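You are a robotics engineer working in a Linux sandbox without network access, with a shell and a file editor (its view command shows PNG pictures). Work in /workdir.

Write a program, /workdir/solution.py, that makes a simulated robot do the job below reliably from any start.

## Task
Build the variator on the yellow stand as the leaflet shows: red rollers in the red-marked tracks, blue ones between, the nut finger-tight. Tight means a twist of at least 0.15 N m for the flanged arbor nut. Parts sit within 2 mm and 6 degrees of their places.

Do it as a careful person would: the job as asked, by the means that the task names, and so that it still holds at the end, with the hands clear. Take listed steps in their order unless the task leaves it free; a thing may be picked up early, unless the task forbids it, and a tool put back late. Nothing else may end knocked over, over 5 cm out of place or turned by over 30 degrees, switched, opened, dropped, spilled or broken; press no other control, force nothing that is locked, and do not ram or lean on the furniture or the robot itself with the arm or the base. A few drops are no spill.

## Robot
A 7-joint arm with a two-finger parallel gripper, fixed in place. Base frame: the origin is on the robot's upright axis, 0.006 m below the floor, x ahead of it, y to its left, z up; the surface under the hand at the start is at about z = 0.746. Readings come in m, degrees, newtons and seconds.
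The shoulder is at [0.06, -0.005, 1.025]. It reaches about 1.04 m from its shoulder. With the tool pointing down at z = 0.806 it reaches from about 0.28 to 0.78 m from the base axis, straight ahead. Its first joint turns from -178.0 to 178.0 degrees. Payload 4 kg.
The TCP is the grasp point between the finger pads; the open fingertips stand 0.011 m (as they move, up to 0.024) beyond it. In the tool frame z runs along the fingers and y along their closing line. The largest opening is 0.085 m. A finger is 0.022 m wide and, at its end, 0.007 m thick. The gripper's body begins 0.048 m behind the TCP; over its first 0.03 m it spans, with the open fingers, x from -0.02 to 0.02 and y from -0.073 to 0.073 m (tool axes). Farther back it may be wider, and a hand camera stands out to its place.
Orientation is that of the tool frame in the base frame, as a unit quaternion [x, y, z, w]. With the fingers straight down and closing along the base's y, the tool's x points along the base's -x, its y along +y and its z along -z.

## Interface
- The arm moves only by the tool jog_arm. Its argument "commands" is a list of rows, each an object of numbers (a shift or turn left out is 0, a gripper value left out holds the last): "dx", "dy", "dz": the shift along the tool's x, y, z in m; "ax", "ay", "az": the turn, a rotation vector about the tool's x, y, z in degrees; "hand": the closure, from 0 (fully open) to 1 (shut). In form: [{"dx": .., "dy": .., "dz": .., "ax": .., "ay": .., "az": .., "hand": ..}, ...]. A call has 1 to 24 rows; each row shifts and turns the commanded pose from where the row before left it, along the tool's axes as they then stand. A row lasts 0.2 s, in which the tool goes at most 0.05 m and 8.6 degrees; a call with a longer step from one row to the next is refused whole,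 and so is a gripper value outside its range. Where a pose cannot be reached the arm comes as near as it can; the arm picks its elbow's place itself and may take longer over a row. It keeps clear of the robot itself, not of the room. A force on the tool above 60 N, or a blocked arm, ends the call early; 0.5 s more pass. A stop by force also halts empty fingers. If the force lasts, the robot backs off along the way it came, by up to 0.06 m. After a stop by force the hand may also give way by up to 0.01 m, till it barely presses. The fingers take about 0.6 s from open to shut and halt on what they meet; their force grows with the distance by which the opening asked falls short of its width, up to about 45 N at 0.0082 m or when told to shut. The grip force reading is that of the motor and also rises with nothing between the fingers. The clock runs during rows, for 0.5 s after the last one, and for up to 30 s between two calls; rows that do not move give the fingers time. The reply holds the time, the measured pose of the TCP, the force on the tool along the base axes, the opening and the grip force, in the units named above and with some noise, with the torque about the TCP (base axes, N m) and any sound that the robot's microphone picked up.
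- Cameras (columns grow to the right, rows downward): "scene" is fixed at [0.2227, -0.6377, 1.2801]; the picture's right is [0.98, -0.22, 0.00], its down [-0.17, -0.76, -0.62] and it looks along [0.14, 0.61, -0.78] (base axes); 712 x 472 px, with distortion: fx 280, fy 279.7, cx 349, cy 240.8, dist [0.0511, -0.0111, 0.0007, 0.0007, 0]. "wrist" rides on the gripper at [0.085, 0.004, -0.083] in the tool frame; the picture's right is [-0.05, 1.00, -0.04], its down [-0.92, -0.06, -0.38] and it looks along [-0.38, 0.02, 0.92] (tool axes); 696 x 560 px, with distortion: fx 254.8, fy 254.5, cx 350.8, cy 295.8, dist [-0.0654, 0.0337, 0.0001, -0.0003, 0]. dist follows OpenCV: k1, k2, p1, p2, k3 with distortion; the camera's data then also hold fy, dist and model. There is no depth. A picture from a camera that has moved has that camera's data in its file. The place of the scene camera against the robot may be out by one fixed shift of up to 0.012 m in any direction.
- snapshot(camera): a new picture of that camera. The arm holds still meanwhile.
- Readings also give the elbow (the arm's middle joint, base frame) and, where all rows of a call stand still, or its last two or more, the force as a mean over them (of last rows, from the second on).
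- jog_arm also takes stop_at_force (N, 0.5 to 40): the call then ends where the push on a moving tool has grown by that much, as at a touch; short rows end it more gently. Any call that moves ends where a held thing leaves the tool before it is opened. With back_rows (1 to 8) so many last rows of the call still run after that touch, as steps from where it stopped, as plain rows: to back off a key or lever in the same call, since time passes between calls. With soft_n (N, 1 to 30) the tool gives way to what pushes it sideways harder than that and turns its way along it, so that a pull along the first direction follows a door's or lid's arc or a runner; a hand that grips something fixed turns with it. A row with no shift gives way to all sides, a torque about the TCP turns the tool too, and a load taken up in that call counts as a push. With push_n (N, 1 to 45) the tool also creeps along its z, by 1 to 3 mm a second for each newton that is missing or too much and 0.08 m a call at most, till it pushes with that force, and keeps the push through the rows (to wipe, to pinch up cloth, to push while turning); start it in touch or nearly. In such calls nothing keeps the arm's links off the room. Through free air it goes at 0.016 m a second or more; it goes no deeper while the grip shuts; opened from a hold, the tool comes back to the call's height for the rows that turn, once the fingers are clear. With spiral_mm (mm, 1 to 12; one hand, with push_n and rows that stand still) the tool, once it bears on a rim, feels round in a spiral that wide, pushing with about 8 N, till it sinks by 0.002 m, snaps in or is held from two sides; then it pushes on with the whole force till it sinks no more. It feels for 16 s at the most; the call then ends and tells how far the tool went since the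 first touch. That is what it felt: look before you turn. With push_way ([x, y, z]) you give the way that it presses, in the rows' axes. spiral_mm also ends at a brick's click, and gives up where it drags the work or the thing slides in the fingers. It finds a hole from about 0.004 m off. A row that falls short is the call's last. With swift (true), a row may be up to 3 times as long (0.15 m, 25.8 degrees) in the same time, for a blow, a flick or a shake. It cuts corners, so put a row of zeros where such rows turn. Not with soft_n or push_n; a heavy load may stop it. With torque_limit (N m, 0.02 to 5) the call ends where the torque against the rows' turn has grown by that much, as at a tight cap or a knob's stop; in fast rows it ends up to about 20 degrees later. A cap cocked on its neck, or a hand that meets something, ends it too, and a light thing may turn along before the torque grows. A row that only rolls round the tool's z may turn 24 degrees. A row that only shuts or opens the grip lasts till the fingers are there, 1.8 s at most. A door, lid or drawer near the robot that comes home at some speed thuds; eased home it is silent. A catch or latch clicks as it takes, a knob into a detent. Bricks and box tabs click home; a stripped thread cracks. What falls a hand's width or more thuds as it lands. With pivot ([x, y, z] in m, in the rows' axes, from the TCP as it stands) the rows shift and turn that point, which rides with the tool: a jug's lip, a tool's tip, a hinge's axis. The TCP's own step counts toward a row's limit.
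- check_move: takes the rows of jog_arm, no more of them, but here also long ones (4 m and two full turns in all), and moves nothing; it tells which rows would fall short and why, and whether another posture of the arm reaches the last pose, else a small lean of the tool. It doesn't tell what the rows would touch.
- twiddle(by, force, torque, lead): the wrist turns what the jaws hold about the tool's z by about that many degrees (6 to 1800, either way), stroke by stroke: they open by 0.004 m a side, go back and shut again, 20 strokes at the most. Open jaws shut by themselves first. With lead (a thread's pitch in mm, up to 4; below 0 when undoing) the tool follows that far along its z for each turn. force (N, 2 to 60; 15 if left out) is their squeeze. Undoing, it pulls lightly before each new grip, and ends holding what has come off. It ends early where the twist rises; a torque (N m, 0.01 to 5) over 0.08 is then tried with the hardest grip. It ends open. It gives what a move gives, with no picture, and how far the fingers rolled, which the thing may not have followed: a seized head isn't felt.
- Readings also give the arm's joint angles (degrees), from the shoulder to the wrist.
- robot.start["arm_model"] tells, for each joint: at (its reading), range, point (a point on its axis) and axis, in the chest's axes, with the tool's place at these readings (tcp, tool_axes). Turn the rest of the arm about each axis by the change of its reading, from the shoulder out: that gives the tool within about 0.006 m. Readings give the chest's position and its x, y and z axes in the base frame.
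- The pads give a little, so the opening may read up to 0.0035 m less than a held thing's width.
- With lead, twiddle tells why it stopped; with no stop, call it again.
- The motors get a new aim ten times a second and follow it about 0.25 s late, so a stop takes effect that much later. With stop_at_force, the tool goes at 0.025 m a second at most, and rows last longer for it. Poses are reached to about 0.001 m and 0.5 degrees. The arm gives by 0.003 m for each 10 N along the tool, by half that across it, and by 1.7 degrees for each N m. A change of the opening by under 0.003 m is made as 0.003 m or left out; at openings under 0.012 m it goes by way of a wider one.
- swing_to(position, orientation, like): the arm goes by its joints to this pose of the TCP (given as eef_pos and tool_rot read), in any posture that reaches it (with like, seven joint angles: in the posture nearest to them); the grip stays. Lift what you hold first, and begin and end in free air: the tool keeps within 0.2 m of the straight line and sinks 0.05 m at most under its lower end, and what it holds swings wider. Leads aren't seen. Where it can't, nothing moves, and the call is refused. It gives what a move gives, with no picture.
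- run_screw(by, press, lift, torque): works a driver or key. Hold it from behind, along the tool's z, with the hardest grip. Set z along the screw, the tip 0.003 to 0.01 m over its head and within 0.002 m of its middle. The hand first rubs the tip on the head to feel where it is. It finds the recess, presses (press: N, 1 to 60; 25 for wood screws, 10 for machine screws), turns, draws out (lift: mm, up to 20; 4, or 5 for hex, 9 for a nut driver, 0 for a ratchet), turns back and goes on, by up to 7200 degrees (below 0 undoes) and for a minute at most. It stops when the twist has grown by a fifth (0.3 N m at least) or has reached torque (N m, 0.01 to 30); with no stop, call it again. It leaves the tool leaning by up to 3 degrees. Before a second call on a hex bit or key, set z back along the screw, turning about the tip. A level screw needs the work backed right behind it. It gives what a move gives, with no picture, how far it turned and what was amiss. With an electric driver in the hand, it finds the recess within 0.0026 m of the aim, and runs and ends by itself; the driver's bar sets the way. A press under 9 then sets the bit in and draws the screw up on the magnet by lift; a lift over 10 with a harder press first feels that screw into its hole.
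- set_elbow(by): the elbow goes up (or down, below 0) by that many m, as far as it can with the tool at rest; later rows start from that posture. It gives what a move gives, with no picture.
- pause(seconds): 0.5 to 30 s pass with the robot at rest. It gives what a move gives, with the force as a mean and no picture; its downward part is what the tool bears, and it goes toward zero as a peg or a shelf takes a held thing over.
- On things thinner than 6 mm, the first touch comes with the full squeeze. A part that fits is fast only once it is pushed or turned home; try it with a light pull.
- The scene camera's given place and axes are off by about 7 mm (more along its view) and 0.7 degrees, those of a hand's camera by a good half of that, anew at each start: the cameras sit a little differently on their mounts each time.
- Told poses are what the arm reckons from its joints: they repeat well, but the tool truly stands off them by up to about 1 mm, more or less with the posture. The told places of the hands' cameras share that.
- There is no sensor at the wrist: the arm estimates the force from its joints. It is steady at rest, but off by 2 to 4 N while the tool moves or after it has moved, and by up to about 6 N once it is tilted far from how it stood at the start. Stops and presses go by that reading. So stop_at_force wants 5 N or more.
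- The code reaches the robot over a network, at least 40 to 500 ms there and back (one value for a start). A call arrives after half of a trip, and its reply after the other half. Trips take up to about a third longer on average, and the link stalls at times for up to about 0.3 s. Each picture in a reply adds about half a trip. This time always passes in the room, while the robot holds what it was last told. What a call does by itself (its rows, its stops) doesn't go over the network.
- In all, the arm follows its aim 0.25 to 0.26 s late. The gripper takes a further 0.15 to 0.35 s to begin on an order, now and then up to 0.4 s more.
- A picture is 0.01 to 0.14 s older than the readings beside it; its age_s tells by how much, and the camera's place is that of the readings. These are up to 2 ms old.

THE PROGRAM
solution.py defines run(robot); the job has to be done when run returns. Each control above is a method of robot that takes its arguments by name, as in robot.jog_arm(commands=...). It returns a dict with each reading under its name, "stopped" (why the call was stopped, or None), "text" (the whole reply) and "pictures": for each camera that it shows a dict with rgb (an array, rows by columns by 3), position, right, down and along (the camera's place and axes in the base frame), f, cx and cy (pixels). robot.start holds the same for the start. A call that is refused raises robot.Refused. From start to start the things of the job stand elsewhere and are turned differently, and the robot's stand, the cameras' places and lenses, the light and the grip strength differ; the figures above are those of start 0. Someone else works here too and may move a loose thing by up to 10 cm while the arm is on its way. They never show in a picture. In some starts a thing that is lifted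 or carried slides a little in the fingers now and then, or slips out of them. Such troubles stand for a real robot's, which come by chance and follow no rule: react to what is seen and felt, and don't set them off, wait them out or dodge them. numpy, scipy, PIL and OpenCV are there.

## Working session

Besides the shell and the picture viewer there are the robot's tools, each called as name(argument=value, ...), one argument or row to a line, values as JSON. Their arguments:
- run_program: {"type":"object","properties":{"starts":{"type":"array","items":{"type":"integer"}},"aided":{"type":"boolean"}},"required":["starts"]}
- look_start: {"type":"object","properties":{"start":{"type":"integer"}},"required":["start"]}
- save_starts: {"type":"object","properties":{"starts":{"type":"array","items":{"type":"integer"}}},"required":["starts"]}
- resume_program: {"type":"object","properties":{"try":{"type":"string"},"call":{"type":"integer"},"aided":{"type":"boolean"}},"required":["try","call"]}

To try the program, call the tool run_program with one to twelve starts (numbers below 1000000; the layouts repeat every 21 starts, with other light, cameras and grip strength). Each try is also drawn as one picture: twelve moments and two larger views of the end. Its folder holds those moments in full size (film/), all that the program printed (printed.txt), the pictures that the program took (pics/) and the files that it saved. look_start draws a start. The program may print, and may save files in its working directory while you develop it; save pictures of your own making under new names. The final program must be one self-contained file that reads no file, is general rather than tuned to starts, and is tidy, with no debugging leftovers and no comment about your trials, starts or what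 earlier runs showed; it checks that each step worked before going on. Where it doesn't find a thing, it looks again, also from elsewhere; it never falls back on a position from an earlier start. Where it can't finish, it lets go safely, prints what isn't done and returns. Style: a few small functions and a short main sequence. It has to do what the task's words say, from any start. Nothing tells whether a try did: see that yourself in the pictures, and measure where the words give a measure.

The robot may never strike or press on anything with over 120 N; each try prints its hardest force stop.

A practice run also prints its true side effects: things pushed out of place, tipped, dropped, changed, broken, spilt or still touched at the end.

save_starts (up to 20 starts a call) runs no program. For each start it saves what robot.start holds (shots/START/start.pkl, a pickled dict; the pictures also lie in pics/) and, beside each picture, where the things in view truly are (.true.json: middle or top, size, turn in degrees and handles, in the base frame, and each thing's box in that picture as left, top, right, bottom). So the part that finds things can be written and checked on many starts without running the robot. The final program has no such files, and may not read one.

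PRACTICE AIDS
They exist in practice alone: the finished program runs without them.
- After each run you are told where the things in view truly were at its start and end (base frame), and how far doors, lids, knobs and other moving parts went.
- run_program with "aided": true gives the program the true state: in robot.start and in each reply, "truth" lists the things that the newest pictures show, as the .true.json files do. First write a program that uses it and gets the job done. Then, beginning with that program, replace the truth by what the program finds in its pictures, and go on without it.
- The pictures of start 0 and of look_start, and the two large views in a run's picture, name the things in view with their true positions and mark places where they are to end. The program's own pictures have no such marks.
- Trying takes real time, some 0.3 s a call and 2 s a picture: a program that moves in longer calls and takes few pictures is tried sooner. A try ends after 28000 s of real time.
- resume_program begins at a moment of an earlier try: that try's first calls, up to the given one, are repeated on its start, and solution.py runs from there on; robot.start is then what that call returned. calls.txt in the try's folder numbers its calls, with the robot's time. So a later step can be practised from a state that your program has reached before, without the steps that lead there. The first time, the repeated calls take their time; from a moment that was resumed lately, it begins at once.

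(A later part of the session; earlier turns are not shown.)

run_program(
  starts=[76,78,79,81],
  aided=true,
)

```text
start 76: the program ran to its end; ended at 1057 s after 518 calls; force stops 0; side effects: va guide2 on the floor; picture: runs/032_start76/film.png
truly, at the start (base frame, m): finned drive face middle [0.694, -0.225, 0.762], turned 75.0 degrees; brass shim middle [0.236, -0.536, 0.758], turned 55.0 degrees; long sliding boss middle [0.504, -0.221, 0.767], turned -153.0 degrees; movable drive face middle [0.616, -0.324, 0.767], turned 41.0 degrees; red weight roller middle [0.335, -0.65, 0.757], turned -151.0 degrees; blue weight roller middle [0.307, -0.601, 0.757], turned -95.0 degrees; red weight roller middle [0.333, -0.689, 0.757], turned -20.0 degrees; blue weight roller middle [0.279, -0.623, 0.757], turned 46.0 degrees; red weight roller middle [0.277, -0.733, 0.757], turned 57.0 degrees; blue weight roller middle [0.273, -0.675, 0.757], turned 30.0 degrees; notched ramp plate middle [0.591, -0.15, 0.764], turned 24.0 degrees; slide guide middle [0.179, -0.507, 0.747], turned -137.0 degrees; slide guide middle [0.277, -0.507, 0.747], turned 2.0 degrees; slide guide middle [0.398, -0.609, 0.747], turned 35.0 degrees; short spacer collar middle [0.23, -0.626, 0.755], turned -112.0 degrees; arbor washer middle [0.148, -0.628, 0.758], turned 63.0 degrees
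truly, at the end (base frame, m): finned drive face middle [0.694, -0.225, 0.762], turned 75.0 degrees; brass shim middle [0.236, -0.535, 0.758], turned 56.0 degrees; long sliding boss middle [0.395, -0.388, 0.759], turned -29.0 degrees; movable drive face middle [0.616, -0.324, 0.767], turned 41.0 degrees; red weight roller middle [0.335, -0.649, 0.757], turned -151.0 degrees; blue weight roller middle [0.306, -0.601, 0.757], turned -95.0 degrees; red weight roller middle [0.333, -0.688, 0.757], turned -20.0 degrees; blue weight roller middle [0.279, -0.622, 0.757], turned 46.0 degrees; red weight roller middle [0.277, -0.733, 0.757], turned 58.0 degrees; blue weight roller middle [0.273, -0.674, 0.757], turned 31.0 degrees; notched ramp plate middle [0.591, -0.15, 0.764], turned 24.0 degrees; slide guide middle [0.179, -0.507, 0.747], turned -137.0 degrees; slide guide middle [0.398, -0.609, 0.747], turned 35.0 degrees; short spacer collar middle [0.517, -0.388, 0.746], turned -63.0 degrees; arbor washer middle [0.147, -0.628, 0.758], turned 63.0 degrees; flanged arbor nut middle [0.334, -0.494, 0.747], turned -60.0 degrees
boss 0 tries 1 tilt 0 [0]
boss 1 tries 3 tilt 0 [180]
boss 2 tries 2 tilt 0 [0]
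slide guide 0 tries 1 tilt 0 [0]
slide guide 1 tries 2 tilt 0 [0]
slide guide 2 tries 2 tilt 0 [1]
slide guide 3 tries 3 tilt 0 [0]
slide guide lost
collar 0 tries 1 tilt 0 [0]
collar 1 tries 1 tilt 0 [0]
collar 2 tries 1 tilt 0 [0]
nut 0 tries 1 tilt 0 [0]
nut 1 tries 1 tilt 0 [0]
nut 2 tries 1 tilt 0 [0]
The variator is built and its nut is tight.

start 78: the program ran to its end; ended at 927 s after 495 calls; force stops 0; side effects: none; picture: runs/032_start78/film.png
truly, at the start (base frame, m): finned drive face middle [0.603, 0.252, 0.766], turned -173.0 degrees; brass shim middle [0.396, -0.287, 0.762], turned -108.0 degrees; long sliding boss middle [0.361, 0.073, 0.771], turned 122.0 degrees; movable drive face middle [0.536, 0.099, 0.771], turned -5.0 degrees; red weight roller middle [0.524, -0.297, 0.761], turned 69.0 degrees; blue weight roller middle [0.571, -0.362, 0.761], turned 146.0 degrees; red weight roller middle [0.549, -0.404, 0.761], turned 154.0 degrees; blue weight roller middle [0.514, -0.346, 0.761], turned -177.0 degrees; red weight roller middle [0.425, -0.435, 0.761], turned -15.0 degrees; blue weight roller middle [0.483, -0.404, 0.761], turned 67.0 degrees; notched ramp plate middle [0.416, 0.229, 0.768], turned -90.0 degrees; slide guide middle [0.563, -0.33, 0.759], turned 166.0 degrees; slide guide middle [0.58, -0.457, 0.751], turned 102.0 degrees; slide guide middle [0.439, -0.245, 0.751], turned 157.0 degrees; short spacer collar middle [0.489, -0.465, 0.758], turned -6.0 degrees; arbor washer middle [0.366, -0.412, 0.762], turned -112.0 degrees
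truly, at the end (base frame, m): finned drive face middle [0.603, 0.252, 0.766], turned -173.0 degrees; brass shim middle [0.396, -0.287, 0.762], turned -108.0 degrees; long sliding boss middle [0.54, 0.016, 0.756], turned -132.0 degrees; movable drive face middle [0.536, 0.099, 0.771], turned -5.0 degrees; red weight roller middle [0.524, -0.297, 0.761], turned 69.0 degrees; blue weight roller middle [0.579, -0.369, 0.761], turned 150.0 degrees; red weight roller middle [0.549, -0.404, 0.761], turned 154.0 degrees; blue weight roller middle [0.514, -0.346, 0.761], turned -177.0 degrees; red weight roller middle [0.425, -0.435, 0.761], turned -15.0 degrees; blue weight roller middle [0.483, -0.404, 0.761], turned 67.0 degrees; notched ramp plate middle [0.416, 0.229, 0.768], turned -90.0 degrees; slide guide middle [0.687, -0.23, 0.75], turned 16.0 degrees; slide guide middle [0.58, -0.457, 0.751], turned 102.0 degrees; slide guide middle [0.439, -0.245, 0.751], turned 157.0 degrees; short spacer collar middle [0.444, -0.411, 0.758], turned -16.0 degrees; arbor washer middle [0.366, -0.412, 0.762], turned -112.0 degrees
boss 0 tries 1 tilt 0 [0]
boss 1 FAILED
slide guide 0 tries 1 tilt 0 [0]
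slide guide 1 tries 2 tilt 0 [0]
slide guide 2 tries 3 tilt 0 [0]
slide guide 3 FAILED
collar 0 tries 1 tilt 0 [0]
collar 1 tries 1 tilt 0 []
Stopped (it slipped out of the fingers). Not done: collar, washer, nut.

start 79: the program ran to its end; ended at 805 s after 436 calls; force stops 0; side effects: va roller6 on the floor; picture: runs/032_start79/film.png
truly, at the start (base frame, m): finned drive face middle [0.789, -0.234, 0.762], turned 62.0 degrees; brass shim middle [0.277, -0.416, 0.759], turned -120.0 degrees; long sliding boss middle [0.553, -0.105, 0.768], turned -38.0 degrees; movable drive face middle [0.609, -0.229, 0.768], turned 104.0 degrees; red weight roller middle [0.31, -0.54, 0.758], turned -113.0 degrees; blue weight roller middle [0.385, -0.584, 0.758], turned 144.0 degrees; red weight roller middle [0.269, -0.485, 0.758], turned 72.0 degrees; blue weight roller middle [0.302, -0.503, 0.758], turned -98.0 degrees; red weight roller middle [0.335, -0.578, 0.758], turned 42.0 degrees; blue weight roller middle [0.206, -0.45, 0.758], turned 169.0 degrees; notched ramp plate middle [0.688, -0.069, 0.765], turned 54.0 degrees; slide guide middle [0.324, -0.392, 0.748], turned 31.0 degrees; slide guide middle [0.403, -0.501, 0.757], turned 133.0 degrees; slide guide middle [0.379, -0.462, 0.757], turned -31.0 degrees; short spacer collar middle [0.237, -0.466, 0.756], turned 7.0 degrees; arbor washer middle [0.197, -0.518, 0.759], turned -145.0 degrees
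truly, at the end (base frame, m): 
boss 0 tries 1 tilt 0 [0]
boss 1 tries 3 tilt 0 [0]
boss 2 tries 2 tilt 0 [180]
slide guide 0 tries 1 tilt 0 [0]
slide guide 1 tries 3 tilt 0 [0]
slide guide 2 tries 2 tilt 0 []
slide guide lost
collar 0 tries 1 tilt 0 []
collar 1 tries 1 tilt 0 []
collar 2 tries 1 tilt 0 []
nut 0 tries 1 tilt 0 []
nut 1 tries 1 tilt 0 []
nut 2 tries 1 tilt 0 []
The variator is built and its nut is tight.

start 81: the program ran to its end; ended at 720 s after 428 calls; force stops 0; side effects: none; picture: runs/032_start81/film.png
truly, at the start (base frame, m): finned drive face middle [0.797, -0.194, 0.765], turned 104.0 degrees; brass shim middle [0.356, -0.472, 0.761], turned 41.0 degrees; long sliding boss middle [0.655, -0.22, 0.77], turned 50.0 degrees; movable drive face middle [0.719, -0.294, 0.77], turned -156.0 degrees; red weight roller middle [0.345, -0.619, 0.76], turned 58.0 degrees; blue weight roller middle [0.282, -0.622, 0.76], turned 98.0 degrees; red weight roller middle [0.451, -0.624, 0.76], turned 0.0 degrees; blue weight roller middle [0.391, -0.555, 0.76], turned 144.0 degrees; red weight roller middle [0.323, -0.599, 0.76], turned -59.0 degrees; blue weight roller middle [0.41, -0.63, 0.76], turned -120.0 degrees; notched ramp plate middle [0.693, -0.12, 0.767], turned 74.0 degrees; slide guide middle [0.467, -0.57, 0.758], turned -44.0 degrees; slide guide middle [0.439, -0.524, 0.758], turned -136.0 degrees; slide guide middle [0.385, -0.421, 0.75], turned -93.0 degrees; short spacer collar middle [0.349, -0.69, 0.757], turned -80.0 degrees; arbor washer middle [0.267, -0.565, 0.761], turned -126.0 degrees
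truly, at the end (base frame, m): finned drive face middle [0.798, -0.194, 0.765], turned 104.0 degrees; brass shim middle [0.356, -0.472, 0.761], turned 41.0 degrees; long sliding boss middle [0.484, -0.344, 0.761], turned 28.0 degrees; movable drive face middle [0.72, -0.293, 0.77], turned -156.0 degrees; red weight roller middle [0.345, -0.619, 0.76], turned 58.0 degrees; blue weight roller middle [0.282, -0.622, 0.76], turned 98.0 degrees; red weight roller middle [0.451, -0.624, 0.76], turned 0.0 degrees; blue weight roller middle [0.387, -0.561, 0.76], turned 148.0 degrees; red weight roller middle [0.323, -0.599, 0.76], turned -59.0 degrees; blue weight roller middle [0.41, -0.63, 0.76], turned -120.0 degrees; notched ramp plate middle [0.693, -0.119, 0.767], turned 74.0 degrees; slide guide middle [0.449, -0.442, 0.749], turned 90.0 degrees; slide guide middle [0.509, -0.46, 0.761], turned -13.0 degrees; slide guide middle [0.385, -0.421, 0.75], turned -93.0 degrees; short spacer collar middle [0.602, -0.314, 0.749], turned -53.0 degrees; arbor washer middle [0.267, -0.565, 0.761], turned -126.0 degrees
boss 0 tries 1 tilt 0 [0]
boss 1 tries 1 tilt 0 [0]
boss 2 tries 1 tilt 0 [0]
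slide guide 0 tries 1 tilt 0 [0]
slide guide 1 tries 2 tilt 0 [0]
slide guide 2 FAILED
collar 0 tries 1 tilt 0 [0]
collar 1 tries 1 tilt 0 [0]
collar 2 tries 2 tilt 0 [180]
nut 0 tries 1 tilt 0 []
nut 1 tries 1 tilt 0 []
nut 2 tries 1 tilt 0 []
The variator is built and its nut is tight.
```

```bash
cd /workdir; dev/lg runs/032_start78 | cut -c1-190 | awk '/ATTEMPT boss/{f=1} f' | head -150
```

```text
grep: runs/runs/032_start78*/log.txt: No such file or directory
```

```bash
cd /workdir && cat dev/lg; dev/lg 032_start78 | cut -c1-170 | awk '/ATTEMPT boss/{f=1} f' | head -170
```

```text
#!/bin/bash
grep -v '^\[[0-9]*\]     ' runs/$1*/log.txt | tr -s ' '
[27] ATTEMPT boss
[27] grasp boss 1.18 [361. 72.4 26.7] r310 t0 | tilt 0 yaw 0 w 22.3 0s
[34] grasp boss 1.09 [360.4 72.7 26.1] r309 t0 truth[ 0.6 -0.1 -1. ] t0 | tilt -0 yaw 2 w 22.3 0s
[41] FAULT drop
[42] ATTEMPT boss
[50] FOUND 0.96 t90 away 31 truth[-0.2 -0.3 -1.5] t90
[50] grasp boss 0.96 [392.2 74.3 21.6] r340 t90 | tilt -25 yaw -38 w 22.3 0s
[57] grasp boss 0.94 [390.9 74.5 19.6] r339 t90 truth[-1.3 -0. 0.1] t90 | tilt -25 yaw 144 w 22.3 1s
[65] grasp boss 0.87 [392.7 73.1 20.6] r341 t90 truth[ 1.1 0.5 -0. ] t90 | tilt -25 yaw 143 w 22.3 0s
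[69] TROUBLE regrasp
[69] ATTEMPT boss
[69] LAY_DOWN
[70] REFUSED swing_to it found no way there; nothing moved
[73] TEXT jog_arm ['out of reach, approached as far as the arm can: row 1 (row 1: joint 7 at its end (1 is at the shoulder); short by 0.022 m and 1.0 degrees)']
[74] TEXT jog_arm ['out of reach, approached as far as the arm can: row 2 (row 2: joint 7 at its end (1 is at the shoulder); short by 0.005 m and 0.0 degrees)']
[75] TEXT jog_arm ['out of reach, approached as far as the arm can: row 2 (row 2: joint 7 at its end (1 is at the shoulder); short by 0.003 m and 0.0 degrees)']
[77] TEXT jog_arm ['heard: thud']
[78] grasp boss 0.00 [581.9 -23.2 152.1] r522 t2 truth[-189.1 -88.1 139.3] t90 | tilt -2 yaw 0 w 22.3 0s
[82] TROUBLE it is not where it was seen
[82] ATTEMPT boss
[89] FOUND 1.09 t90 away 18 truth[1.3 1.2 0.3] t90
[89] grasp boss 1.09 [538.7 14.8 11.8] r479 t90 | tilt -15 yaw -46 w 22.3 1s
[96] grasp boss 1.06 [538.2 16. 11.1] r479 t90 truth[-1.6 1.3 -0.2] t90 | tilt -25 yaw 133 w 22.3 0s
[104] grasp boss 0.99 [538.7 15.4 11. ] r479 t90 truth[ 0.2 -1.2 -1.2] t90 | tilt -15 yaw -46 w 22.3 1s
[112] grasp boss 1.01 [538.1 16.1 11. ] r478 t90 truth[-1.7 1.3 -0.2] t90 | tilt -25 yaw 132 w 22.3 1s
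[120] grasp boss 1.19 [540.8 13.5 11. ] r481 t90 truth[-2.6 -1.2 -0.2] t90 | tilt -25 yaw -46 w 22.3 1s
[120] TROUBLE it is not clear how it lies
[120] ATTEMPT boss
[128] FOUND 0.96 t90 away 12 truth[ 0.3 0.3 -0.3] t90
[128] grasp boss 0.96 [539.7 15.7 12.3] r480 t90 | tilt -25 yaw -47 w 22.3 0s
[135] grasp boss 1.01 [538. 16.4 11.3] r478 t90 truth[-1.9 1.1 0.1] t90 | tilt -25 yaw 133 w 22.3 0s
[143] grasp boss 1.10 [541.4 13.3 10.3] r482 t90 truth[-3.4 -1. -0.5] t90 | tilt -25 yaw -46 w 22.3 1s
[151] grasp boss 1.01 [537.9 16.3 11.4] r478 t90 truth[-1.7 1.3 0.2] t90 | tilt -25 yaw 133 w 22.3 1s
[159] grasp boss 1.14 [541.4 13.5 10.5] r482 t90 truth[-3.2 -0.8 -0.4] t90 | tilt -25 yaw -46 w 22.3 1s
[159] TROUBLE it is not clear how it lies
[159] ATTEMPT boss
[167] FOUND 1.02 t82 away 13 truth[ 1.2 -0.5 -0.7] t90
[167] grasp boss 1.02 [538.8 16.5 12.7] r479 t82 | tilt -20 yaw 132 w 22.3 1s
[174] grasp boss 1.13 [541.1 13.2 9.9] r481 t90 | tilt 45 yaw 131 w 22.3 1s
[182] grasp boss 1.35 [539.3 15.3 9.4] r480 t90 truth[-1.1 1.2 -2.3] t90 | tilt -25 yaw 132 w 22.3 0s
[190] grasp boss 1.18 [541.2 13.4 10.5] r481 t90 truth[-3.1 -1. -0.3] t90 | tilt -25 yaw -46 w 22.3 1s
[198] grasp boss 0.99 [537.9 16.4 11.4] r478 t90 truth[-1.9 1.2 0.2] t90 | tilt -25 yaw 133 w 22.3 0s
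[198] TROUBLE it is not clear how it lies
[198] ATTEMPT boss
[206] FOUND 0.90 t103 away 13 truth[ 1.3 -1.2 -2.5] t90
[206] grasp boss 0.90 [538.7 17.2 14.5] r479 t103 | tilt -25 yaw -48 w 22.3 1s
[213] grasp boss 1.04 [537.9 16.2 11.5] r478 t90 truth[-1.7 1.3 0.3] t90 | tilt -25 yaw 133 w 22.3 1s
[221] grasp boss 1.14 [541.3 13.4 10.3] r481 t90 truth[-3.2 -0.9 -0.6] t90 | tilt -25 yaw -46 w 22.3 1s
[229] grasp boss 1.02 [537.9 16.3 11.4] r478 t90 truth[-1.8 1.3 0.3] t90 | tilt -25 yaw 133 w 22.3 0s
[237] grasp boss 1.09 [540.8 13.9 11.1] r481 t90 truth[-2.3 -0.9 -0. ] t90 | tilt -25 yaw -46 w 22.3 1s
[237] TROUBLE it is not clear how it lies
[238] ATTEMPT slide guide
[238] grasp slide guide 0.91 [ 562.5 -330.3 15.6] r601 t0 | tilt 0 yaw 18 w 14.9 0s
[245] grasp slide guide 1.05 [ 562.6 -330.3 15.1] r601 t0 truth[ 0.3 -0.4 -0. ] t0 | tilt -0 yaw 19 w 14.9 0s
[252] FAULT drop
[253] ATTEMPT slide guide
[261] FOUND 0.89 t57 away 59 truth[0.6 0.3 0.3] t56
[261] grasp slide guide 0.89 [ 572.4 -272.3 7.7] r580 t57 | tilt -10 yaw 51 w 10.6 0s
[268] TROUBLE it is not where it was seen
[268] ATTEMPT slide guide
[276] FOUND 0.85 t0 away 76 truth[0.9 0.2 2. ] t0
[276] grasp slide guide 0.85 [ 621.1 -210.2 5.1] r599 t0 | tilt -0 yaw -52 w 14.9 0s
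[283] grasp slide guide 1.08 [ 621.4 -210.3 6.8] r599 t0 truth[-0.1 -0.7 -0.3] t0 | tilt -0 yaw -50 w 14.9 0s
[290] FAULT drop
[291] TEXT jog_arm ['heard: thud']
[291] ATTEMPT slide guide
[299] FOUND 0.37 t90 away 165 truth[-4.1 2.2 12.2] t71
[299] grasp slide guide 0.37 [ 546.1 -357.2 3.9] r603 t90 | tilt -25 yaw -147 w 14.9 0s
[306] grasp slide guide 1.01 [ 541.6 -354.6 15.5] r598 t73 truth[ 0.4 0.6 -0.4] t71 | tilt 0 yaw 35 w 13.0 0s
[314] grasp slide guide 0.67 [ 540.8 -355. 14.7] r598 t73 truth[ 1.2 0.3 -1.4] t71 | tilt 0 yaw 32 w 13.0 0s
[318] TROUBLE regrasp
[318] ATTEMPT slide guide
[318] LAY_DOWN
[325] grasp slide guide 0.00 [ 378.7 -147.1 4.8] r351 t90 truth[ 87.8 -60.3 -43.3] t0 | tilt -25 yaw -65 w 14.9 0s
[333] grasp slide guide 0.94 [ 379.5 -146.8 5.7] r352 t90 truth[ 0. -0.5 -0.4] t90 | tilt -25 yaw -65 w 14.9 0s
[337] TROUBLE regrasp
[337] ATTEMPT slide guide
[337] LAY_DOWN
[344] grasp slide guide 0.00 [ 480.6 -206. 13.4] r468 t0 truth[-57. -2. 6.1] t0 | tilt 0 yaw 71 w 14.9 0s
[352] grasp slide guide 1.08 [ 481.3 -210.1 7.1] r471 t0 truth[0.6 0.4 0.1] t0 | tilt -0 yaw 74 w 14.9 0s
[359] FAULT drop
[360] ATTEMPT slide guide
[375] FOUND 0.53 t90 away 207 truth[0.2 0.4 3.6] t90
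[375] grasp slide guide 0.53 [ 686.8 -230.4 2.5] r668 t90 | tilt 3 yaw -146 w 13.0 0s
[382] TROUBLE it is not where it was seen
[382] ATTEMPT slide guide
[390] FOUND 0.51 t90 away 6 truth[0.2 0.4 3.8] t90
[390] grasp slide guide 0.51 [ 686.8 -230.4 2.3] r668 t90 | tilt 0 yaw -149 w 13.0 0s
[394] TROUBLE it is not where it was seen
[394] ATTEMPT slide guide
[402] FOUND 0.41 t90 away 1 truth[-0.5 -2.9 3.9] t90
[402] grasp slide guide 0.41 [ 687.5 -227.1 2.2] r667 t90 | tilt -25 yaw -154 w 10.6 0s
[409] TROUBLE it is not where it was seen
[409] ATTEMPT slide guide
[417] FOUND 0.50 t90 away 6 truth[0.3 0.6 4.2] t90
[417] grasp slide guide 0.50 [ 686.7 -230.6 1.9] r668 t90 | tilt 0 yaw -150 w 13.0 0s
[421] TROUBLE it is not where it was seen
[421] ATTEMPT slide guide
[429] FOUND 0.51 t90 away 1 truth[0.5 0.1 5.6] t90
[429] grasp slide guide 0.51 [ 686.5 -230.1 0.4] r667 t90 | tilt 3 yaw -146 w 13.0 0s
[433] TROUBLE it is not where it was seen
[433] ATTEMPT slide guide
[441] FOUND 0.55 t90 away 7 truth[0.1 0.6 2.8] t90
[441] grasp slide guide 0.55 [ 686.9 -230.6 3.3] r668 t90 | tilt 0 yaw -148 w 13.0 0s
[448] grasp slide guide 0.68 [ 689.7 -226.9 -0.6] r669 t90 truth[ 0.4 -2.1 -7.5] t90 | tilt -25 yaw -142 w 10.6 0s
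[456] TROUBLE it is not where it was seen
[457] ATTEMPT collar
[457] grasp collar 1.24 [ 487.8 -464.9 14. ] r632 t0 | tilt 0 yaw -1 w 24.2 0s
[464] grasp collar 1.12 [ 487.6 -464.6 13.2] r631 t0 truth[ 1.3 -0.7 -0.9] t0 | tilt 0 yaw 1 w 24.2 0s
[471] FAULT drop
[472] ATTEMPT collar
[473] TEXT jog_arm ['out of reach, approached as far as the arm can: row 4 (row 4: joint 6 at its end (1 is at the shoulder); short by 0.02 m and 0.0 degrees)']
[480] FOUND 1.06 t0 away 25 truth[ 0.4 0.6 -0.2] t0
[480] grasp collar 1.06 [ 444.6 -405.6 14.3] r559 t0 | tilt 0 yaw 42 w 24.2 0s
[487] grasp collar 1.15 [ 444. -405.2 13.3] r558 t0 truth[ 1. -0.3 -0.7] t0 | tilt 0 yaw 44 w 24.2 0s
[493] TEXT jog_arm ['stopped in row 1: the held thing left the tool; the commanded pose is now the measured one']
[494] END cpu 196 mem 320
```

```bash
cd /workdir && grep -E '^\[(5[7-9]|6[0-9]|7[0-9])\]' runs/032_start78/log.txt | tr -s ' ' | cut -c1-220; echo; grep -c REFUSED runs/0[23]*/log.txt | grep -v ':0'; grep -h "out of reach" runs/0[23]*/log.txt | sed 's/.*(row [0-9]*: //; s/(1 is.*//' | sort | uniq -c
```

```text
[57] grasp boss 0.94 [390.9 74.5 19.6] r339 t90 truth[-1.3 -0. 0.1] t90 | tilt -25 yaw 144 w 22.3 1s
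[58] jog_arm 5 [401.6 69.3 944.1] F [-0.2, -1.7, -0.8] M [0.16, 0.06, 0.02] w 29.6 0.3 q347 [2.4, 95.4, -22.1] t 126.5 
[59] swing_to 0 [419.5 14.9 943.9] F [-0.2, -2.4, 0.1] M [0.22, 0.04, 0.15] w 29.6 0.0 q347 [-1.4, 128.4, 106.9] t 133.8 
[60] jog_arm 1 [419.6 14.9 944. ] F [-0.2, -2.2, 0.2] M [0.21, 0.03, 0.13] w 29.6 0.0 q347 [-1.4, 128.3, 106.9] t 134.6 
[61] jog_arm 4 [418.8 16.4 835.3] F [1.1, -1.5, 2.0] M [0.09, 0.14, 0.21] w 29.6 0.1 q347 [23.8, 138.4, 69.6] t 136.2 
[63] jog_arm 3 [381.1 80.9 825.4] F [0.4, -2.2, 0.7] M [0.25, -0.01, 0.17] w 29.6 0.0 q347 [19.5, 139.2, 58.6] t 137.7 
[64] jog_arm 5 {'stop_at_force': 7} [381.9 80.8 802.6] F [0.5, -1.7, 1.4] M [0.1, 0.21, 0.15] w 29.6 0.0 q347 [28.2, 140.4, 45.5] t 139.4 
[65] grasp boss 0.87 [392.7 73.1 20.6] r341 t90 truth[ 1.1 0.5 -0. ] t90 | tilt -25 yaw 143 w 22.3 0s
[66] jog_arm 1 [383.7 79.5 799.1] F [0.0, -0.9, 0.4] M [0.02, 0.0, 0.21] w 29.6 0.0 q347 [26.2, 139.5, 47.7] t 141.2 
[67] jog_arm 7 {'stop_at_force': 7} [383. 79.2 781.5] F [0.3, -1.2, 1.1] M [-0.05, 0.12, -0.01] w 29.6 0.0 q347 [51.9, 140.7, 35.6] t 143.2 
[68] jog_arm 1 [383.4 79.2 781.8] F [0.2, -1.5, 1.2] M [0.13, 0.06, 0.33] w 22.2 22.9 q347 [52.7, 140.9, 37.6] t 144.4 
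[69] jog_arm 3 [383.3 79.4 811.3] F [0.3, -1.8, -0.8] M [0.09, -0.04, 0.07] w 22.2 22.4 q347 [63.7, 140.1, 12.4] t 145.7 
[69] TROUBLE regrasp
[69] ATTEMPT boss
[69] LAY_DOWN
[70] jog_arm 5 [383.7 79.4 944.1] F [-0.4, -1.3, -0.5] M [0.04, -0.06, 0.19] w 22.2 22.4 q347 [104.9, 129.7, -5.9] t 147.6 
[70] REFUSED swing_to it found no way there; nothing moved
[71] jog_arm 19 [538.9 32.9 944.2] F [-0.9, -2.0, 0.0] M [0.11, -0.15, -0.04] w 22.2 21.8 q347 [100.9, 89.9, -127.6] t 152.2 
[72] jog_arm 10 [578.9 -18.2 943.5] F [0.7, -1.5, -0.3] M [0.05, 0.05, 0.25] w 22.2 22.0 q347 [131.9, 113.8, -175.7] t 155.1 
[73] jog_arm 4 [577.7 -18.5 938.8] F [0.0, -1.3, 0.7] M [0.12, 0.13, 0.24] w 22.2 22.2 q347 [133.7, 114.5, -175.0] t 155.9 
[73] TEXT jog_arm ['out of reach, approached as far as the arm can: row 1 (row 1: joint 7 at its end (1 is at the shoulder); short by 0.022 m and 1.0 degrees)']
[74] jog_arm 24 {'stop_at_force': 7} [578.2 -18.4 933.8] F [1.3, -1.0, 0.7] M [0.06, 0.13, 0.09] w 22.2 22.4 q347 [129.7, 114.8, -175.2] t 156.9 
[74] TEXT jog_arm ['out of reach, approached as far as the arm can: row 2 (row 2: joint 7 at its end (1 is at the shoulder); short by 0.005 m and 0.0 degrees)']
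[75] jog_arm 6 {'stop_at_force': 7} [577.1 -17.4 926.9] F [1.1, -1.8, 1.8] M [0.22, 0.36, 0.12] w 22.2 22.0 q347 [126.5, 115.1, -175.7] t 157.9 
[75] TEXT jog_arm ['out of reach, approached as far as the arm can: row 2 (row 2: joint 7 at its end (1 is at the shoulder); short by 0.003 m and 0.0 degrees)']
[76] jog_arm 9 {'stop_at_force': 7} [576.2 -16.6 910.8] F [1.9, -1.3, 0.0] M [-0.02, 0.37, 0.01] w 22.2 21.9 q347 [124.7, 116.3, -175.7] t 160.3 
[77] jog_arm 1 [576.3 -16.7 911. ] F [1.7, -1.4, 0.1] M [0.1, 0.24, 0.08] w 29.3 0.1 q347 [124.7, 116.0, -175.6] t 161.5 
[77] TEXT jog_arm ['heard: thud']
[78] jog_arm 3 [577.1 -16.5 941.4] F [-0.3, -0.8, 1.2] M [0.03, 0.05, 0.08] w 29.3 0.1 q347 [126.4, 114.2, -174.5] t 162.7 
[78] grasp boss 0.00 [581.9 -23.2 152.1] r522 t2 truth[-189.1 -88.1 139.3] t90 | tilt -2 yaw 0 w 22.3 0s
[79] swing_to 0 [524.9 23.7 943.5] F [-0.4, -2.3, -0.3] M [0.21, -0.09, 0.06] w 29.3 0.0 q347 [1.3, 89.6, -4.3] t 173.1 

runs/023_start6/log.txt:1
runs/024_start6/log.txt:42
runs/024_start7/log.txt:1
runs/027_start69/log.txt:1
runs/028_start68/log.txt:1
runs/031_start76/log.txt:1
runs/031_start79/log.txt:1
runs/032_start76/log.txt:2
runs/032_start78/log.txt:1
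     19 joint 4 at its end 
      6 joint 6 at its end 
      3 joint 7 at its end 
```

```bash
cd /workdir && dev/lg 032_start81 | cut -c1-170 | awk '/ATTEMPT slide/{f=1} /ATTEMPT collar/{f=0} f' | head -70; echo; dev/lg 032_start79 | cut -c1-170 | awk '/ATTEMPT slide/{f=1} /ATTEMPT collar/{f=0} f' | head -70
```

```text
[92] ATTEMPT slide guide
[92] grasp slide guide 0.92 [ 466.8 -569.8 15.8] r700 t0 | tilt -0 yaw 11 w 14.9 0s
[100] grasp slide guide 1.12 [ 466.3 -569.6 14.8] r699 t0 truth[ 0.8 -0.2 -0.7] t0 | tilt -0 yaw 11 w 14.9 0s
[107] FAULT drop
[108] ATTEMPT slide guide
[116] FOUND 0.85 t0 away 67 truth[-0. -0.1 0.9] t0
[116] grasp slide guide 0.85 [ 394. -572.9 14.6] r663 t0 | tilt 3 yaw -14 w 10.6 0s
[123] grasp slide guide 1.10 [ 393.5 -572.7 14.8] r663 t0 truth[ 0.4 -0.4 -0.6] t0 | tilt 3 yaw -13 w 10.6 0s
[127] TROUBLE regrasp
[127] ATTEMPT slide guide
[127] LAY_DOWN
[134] grasp slide guide 0.00 [ 453.8 -399.4 6.3] r561 t0 truth[-33.2 64. -1. ] t0 | tilt -0 yaw 0 w 14.9 0s
[142] grasp slide guide 1.12 [ 453. -399.5 6.3] r560 t0 truth[ 1.1 -0.4 -1.2] t0 | tilt -0 yaw -1 w 14.9 0s
[149] FAULT drop
[150] ATTEMPT slide guide
[158] FOUND 0.72 t180 away 13 truth[ 0.7 -0.6 1.4] t180
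[158] grasp slide guide 0.72 [ 441.3 -391.4 6.1] r546 t180 | tilt -30 yaw -125 w 14.9 1s
[165] grasp slide guide 1.01 [ 441. -391.9 7.4] r546 t180 truth[-0.8 -0.3 0.4] t180 | tilt -30 yaw -123 w 14.9 1s
[169] TROUBLE regrasp
[169] ATTEMPT slide guide
[169] LAY_DOWN
[176] grasp slide guide 0.00 [ 450.5 -430.7 17.6] r581 t90 truth[-30.8 8.6 25.5] t180 | tilt -25 yaw -42 w 14.9 0s
[184] TROUBLE it is not where it was seen
[184] ATTEMPT slide guide
[192] FOUND 0.87 t90 away 14 truth[-0.5 0.2 0.4] t90
[192] grasp slide guide 0.87 [ 451.5 -423.2 6.1] r576 t90 | tilt -25 yaw -46 w 14.9 0s
[199] grasp slide guide 0.99 [ 451. -422.4 5.8] r575 t90 truth[ 0.6 0. -0.7] t90 | tilt 0 yaw -43 w 14.9 0s
[207] grasp slide guide 1.09 [ 451. -422.7 5.9] r576 t90 truth[ 0.3 0. -0.6] t90 | tilt 0 yaw -44 w 14.9 0s
[211] TROUBLE regrasp
[211] ATTEMPT slide guide
[211] LAY_DOWN
[218] grasp slide guide 0.00 [ 449.8 -431.6 5.8] r581 t90 truth[-8.1 -1.2 3. ] t90 | tilt -25 yaw -42 w 14.9 0s
[226] grasp slide guide 1.04 [ 449.6 -431.6 5.8] r581 t90 truth[ 0. -0.4 -0.8] t90 | tilt -25 yaw -42 w 14.9 0s
[230] TROUBLE regrasp
[230] ATTEMPT slide guide
[230] LAY_DOWN
[237] grasp slide guide 0.00 [ 449.2 -431.6 13.1] r581 t0 truth[ 0.4 -0.8 6.6] t90 | tilt 0 yaw -42 w 14.9 0s
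[242] TROUBLE it is not where it was seen
[242] ATTEMPT slide guide
[250] FOUND 0.62 t90 away 61 truth[ 0.2 -0.1 1.8] t90
[250] grasp slide guide 0.62 [ 450.8 -414.9 4.7] r570 t90 | tilt -25 yaw 131 w 14.9 0s
[257] grasp slide guide 1.02 [ 451. -415.2 6.2] r570 t90 truth[ 0. 0. -0.4] t90 | tilt -25 yaw 131 w 14.9 0s
[261] TROUBLE regrasp
[261] LAY_DOWN

[153] ATTEMPT slide guide
[153] grasp slide guide 0.91 [ 379.2 -461.5 15.1] r561 t0 | tilt -0 yaw 24 w 15.0 0s
[161] grasp slide guide 1.07 [ 378.1 -462.1 15.1] r561 t0 truth[ 0.7 -0.5 -0.8] t0 | tilt -0 yaw 25 w 15.0 0s
[168] FAULT drop
[169] ATTEMPT slide guide
[177] FOUND 0.33 t90 away 103 truth[ 0.2 -0.7 1. ] t90
[177] grasp slide guide 0.33 [ 319.8 -376.3 4.9] r457 t90 | tilt 0 yaw -15 w 15.0 0s
[184] grasp slide guide 0.84 [ 319.5 -376.5 5.6] r457 t90 truth[ 0.6 -0.3 -0.3] t90 | tilt 0 yaw -16 w 15.0 0s
[188] TROUBLE regrasp
[188] ATTEMPT slide guide
[188] LAY_DOWN
[195] grasp slide guide 0.00 [ 420.6 -374.5 5.3] r520 t90 truth[ 72.5 55.8 -35.6] t0 | tilt -25 yaw -89 w 15.0 0s
[203] grasp slide guide 1.05 [ 420.1 -374.6 6.2] r520 t90 truth[ 0.4 -0.2 0.2] t90 | tilt -25 yaw -89 w 15.0 0s
[207] TROUBLE regrasp
[207] ATTEMPT slide guide
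[207] LAY_DOWN
[214] grasp slide guide 0.00 [ 416.3 -405.5 12.4] r540 t0 truth[ 3.7 -30.5 6.5] t90 | tilt 0 yaw 49 w 15.0 0s
[222] grasp slide guide 1.08 [ 413.3 -406.2 5.1] r538 t0 truth[ 0.7 -0.3 -1.8] t0 | tilt -0 yaw 46 w 15.0 0s
[229] FAULT drop
[230] ATTEMPT slide guide
[238] look_for slide guide 13s 0.87 [ 472. -332. 7.] t0 
[238] grasp slide guide 0.87 [ 472.5 -332.2 7.1] r530 t0 | tilt 15 yaw 2 w 10.7 0s
[245] grasp slide guide 1.09 [ 471.8 -332.2 6.5] r529 t0 | tilt 15 yaw 1 w 10.7 0s
[249] TROUBLE regrasp
[249] ATTEMPT slide guide
[249] LAY_DOWN
[256] grasp slide guide 0.00 [ 419.7 -374.1 6.5] r519 t0 | tilt -0 yaw 1 w 15.0 0s
[264] grasp slide guide 1.10 [ 419.3 -374.3 6.1] r519 t0 | tilt -0 yaw 0 w 15.0 0s
[271] FAULT drop
[272] ATTEMPT slide guide
[280] look_for slide guide 36s 0.76 [ 666. -121. 7.] t66 
[280] grasp slide guide 0.76 [ 666.2 -121.2 7. ] r618 t66 | tilt 0 yaw 45 w 13.1 0s
[284] TROUBLE it is not where it was seen
[284] ATTEMPT slide guide
[292] look_for slide guide 14s 0.95 [ 513. -345. 104.] t29 
[292] grasp slide guide 0.95 [ 513.3 -345.2 104.3] r570 t29 | tilt 1 yaw 34 w 15.0 0s
[296] TROUBLE it is not where it was seen
[296] ATTEMPT slide guide
[304] look_for slide guide 78s MISSING
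```

```bash
cd /workdir && for r in 027_start69 028_start68 031_start76 031_start79 032_start76; do grep -E 'jog_arm|swing_to' runs/$r/log.txt | grep -B1 -A2 REFUSED | tr -s ' ' | sed 's/ F \[.*q347/ q347/' | cut -c1-150; echo; done
```

```text
[219] jog_arm 5 [ 299.3 -737.4 942.6] q347 [-2.4, 19.3, -112.9] t 342.2 
[219] REFUSED swing_to it found no way there; nothing moved
[220] jog_arm 17 [ 236.4 -446.2 942. ] q347 [-15.8, 88.7, -8.0] t 346.2 
[221] jog_arm 13 [ 280.7 -433.3 941.8] q347 [-65.4, 92.0, 98.3] t 349.4 

[305] jog_arm 5 [ 498.9 -509.6 945.7] q347 [2.1, 20.5, -78.3] t 592.6 
[305] REFUSED swing_to it found no way there; nothing moved
[306] jog_arm 12 [ 372.3 -364.5 947. ] q347 [-7.9, 88.3, -3.5] t 595.7 
[307] jog_arm 10 [ 491.9 -504.1 947. ] q347 [-66.7, 87.9, 86.3] t 598.3 

[155] jog_arm 5 [ 320. -493.2 940.2] q347 [-2.4, 97.2, 135.2] t 298.7 
[155] REFUSED swing_to it found no way there; nothing moved
[156] jog_arm 11 [ 286.3 -423.9 940.7] q347 [51.1, 90.0, 25.0] t 301.9 
[157] jog_arm 6 [ 324.5 -489.1 941. ] q347 [22.0, 27.9, -17.9] t 304.0 

[427] jog_arm 5 [ 392.2 -410.2 940.8] q347 [0.8, 90.4, -75.8] t 769.8 
[427] REFUSED swing_to it found no way there; nothing moved
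[428] jog_arm 15 [ 362.3 -372.7 940.6] q347 [-13.3, 88.5, -5.9] t 773.5 
[429] jog_arm 11 [ 393.8 -410.9 941.4] q347 [-67.5, 96.0, 91.5] t 776.3 

[97] jog_arm 5 [ 362.3 -413.9 940.2] q347 [2.2, 76.1, -58.8] t 219.5 
[97] REFUSED swing_to it found no way there; nothing moved
[98] jog_arm 11 [ 338. -392.5 940.2] q347 [-9.7, 88.4, -4.6] t 222.5 
[99] jog_arm 9 [ 352.1 -424.4 939.7] q347 [58.1, 113.7, -96.6] t 225.0 
--
[252] jog_arm 5 [ 426.6 -264.5 941.2] q347 [13.5, 120.8, -157.1] t 518.6 
[252] REFUSED swing_to it found no way there; nothing moved
[253] jog_arm 21 [ 364.3 -372.3 940.6] q347 [-21.2, 88.0, -9.9] t 523.6 
[254] jog_arm 9 [ 312.8 -493.6 939.1] q347 [-67.0, 92.7, 75.6] t 526.1 
```

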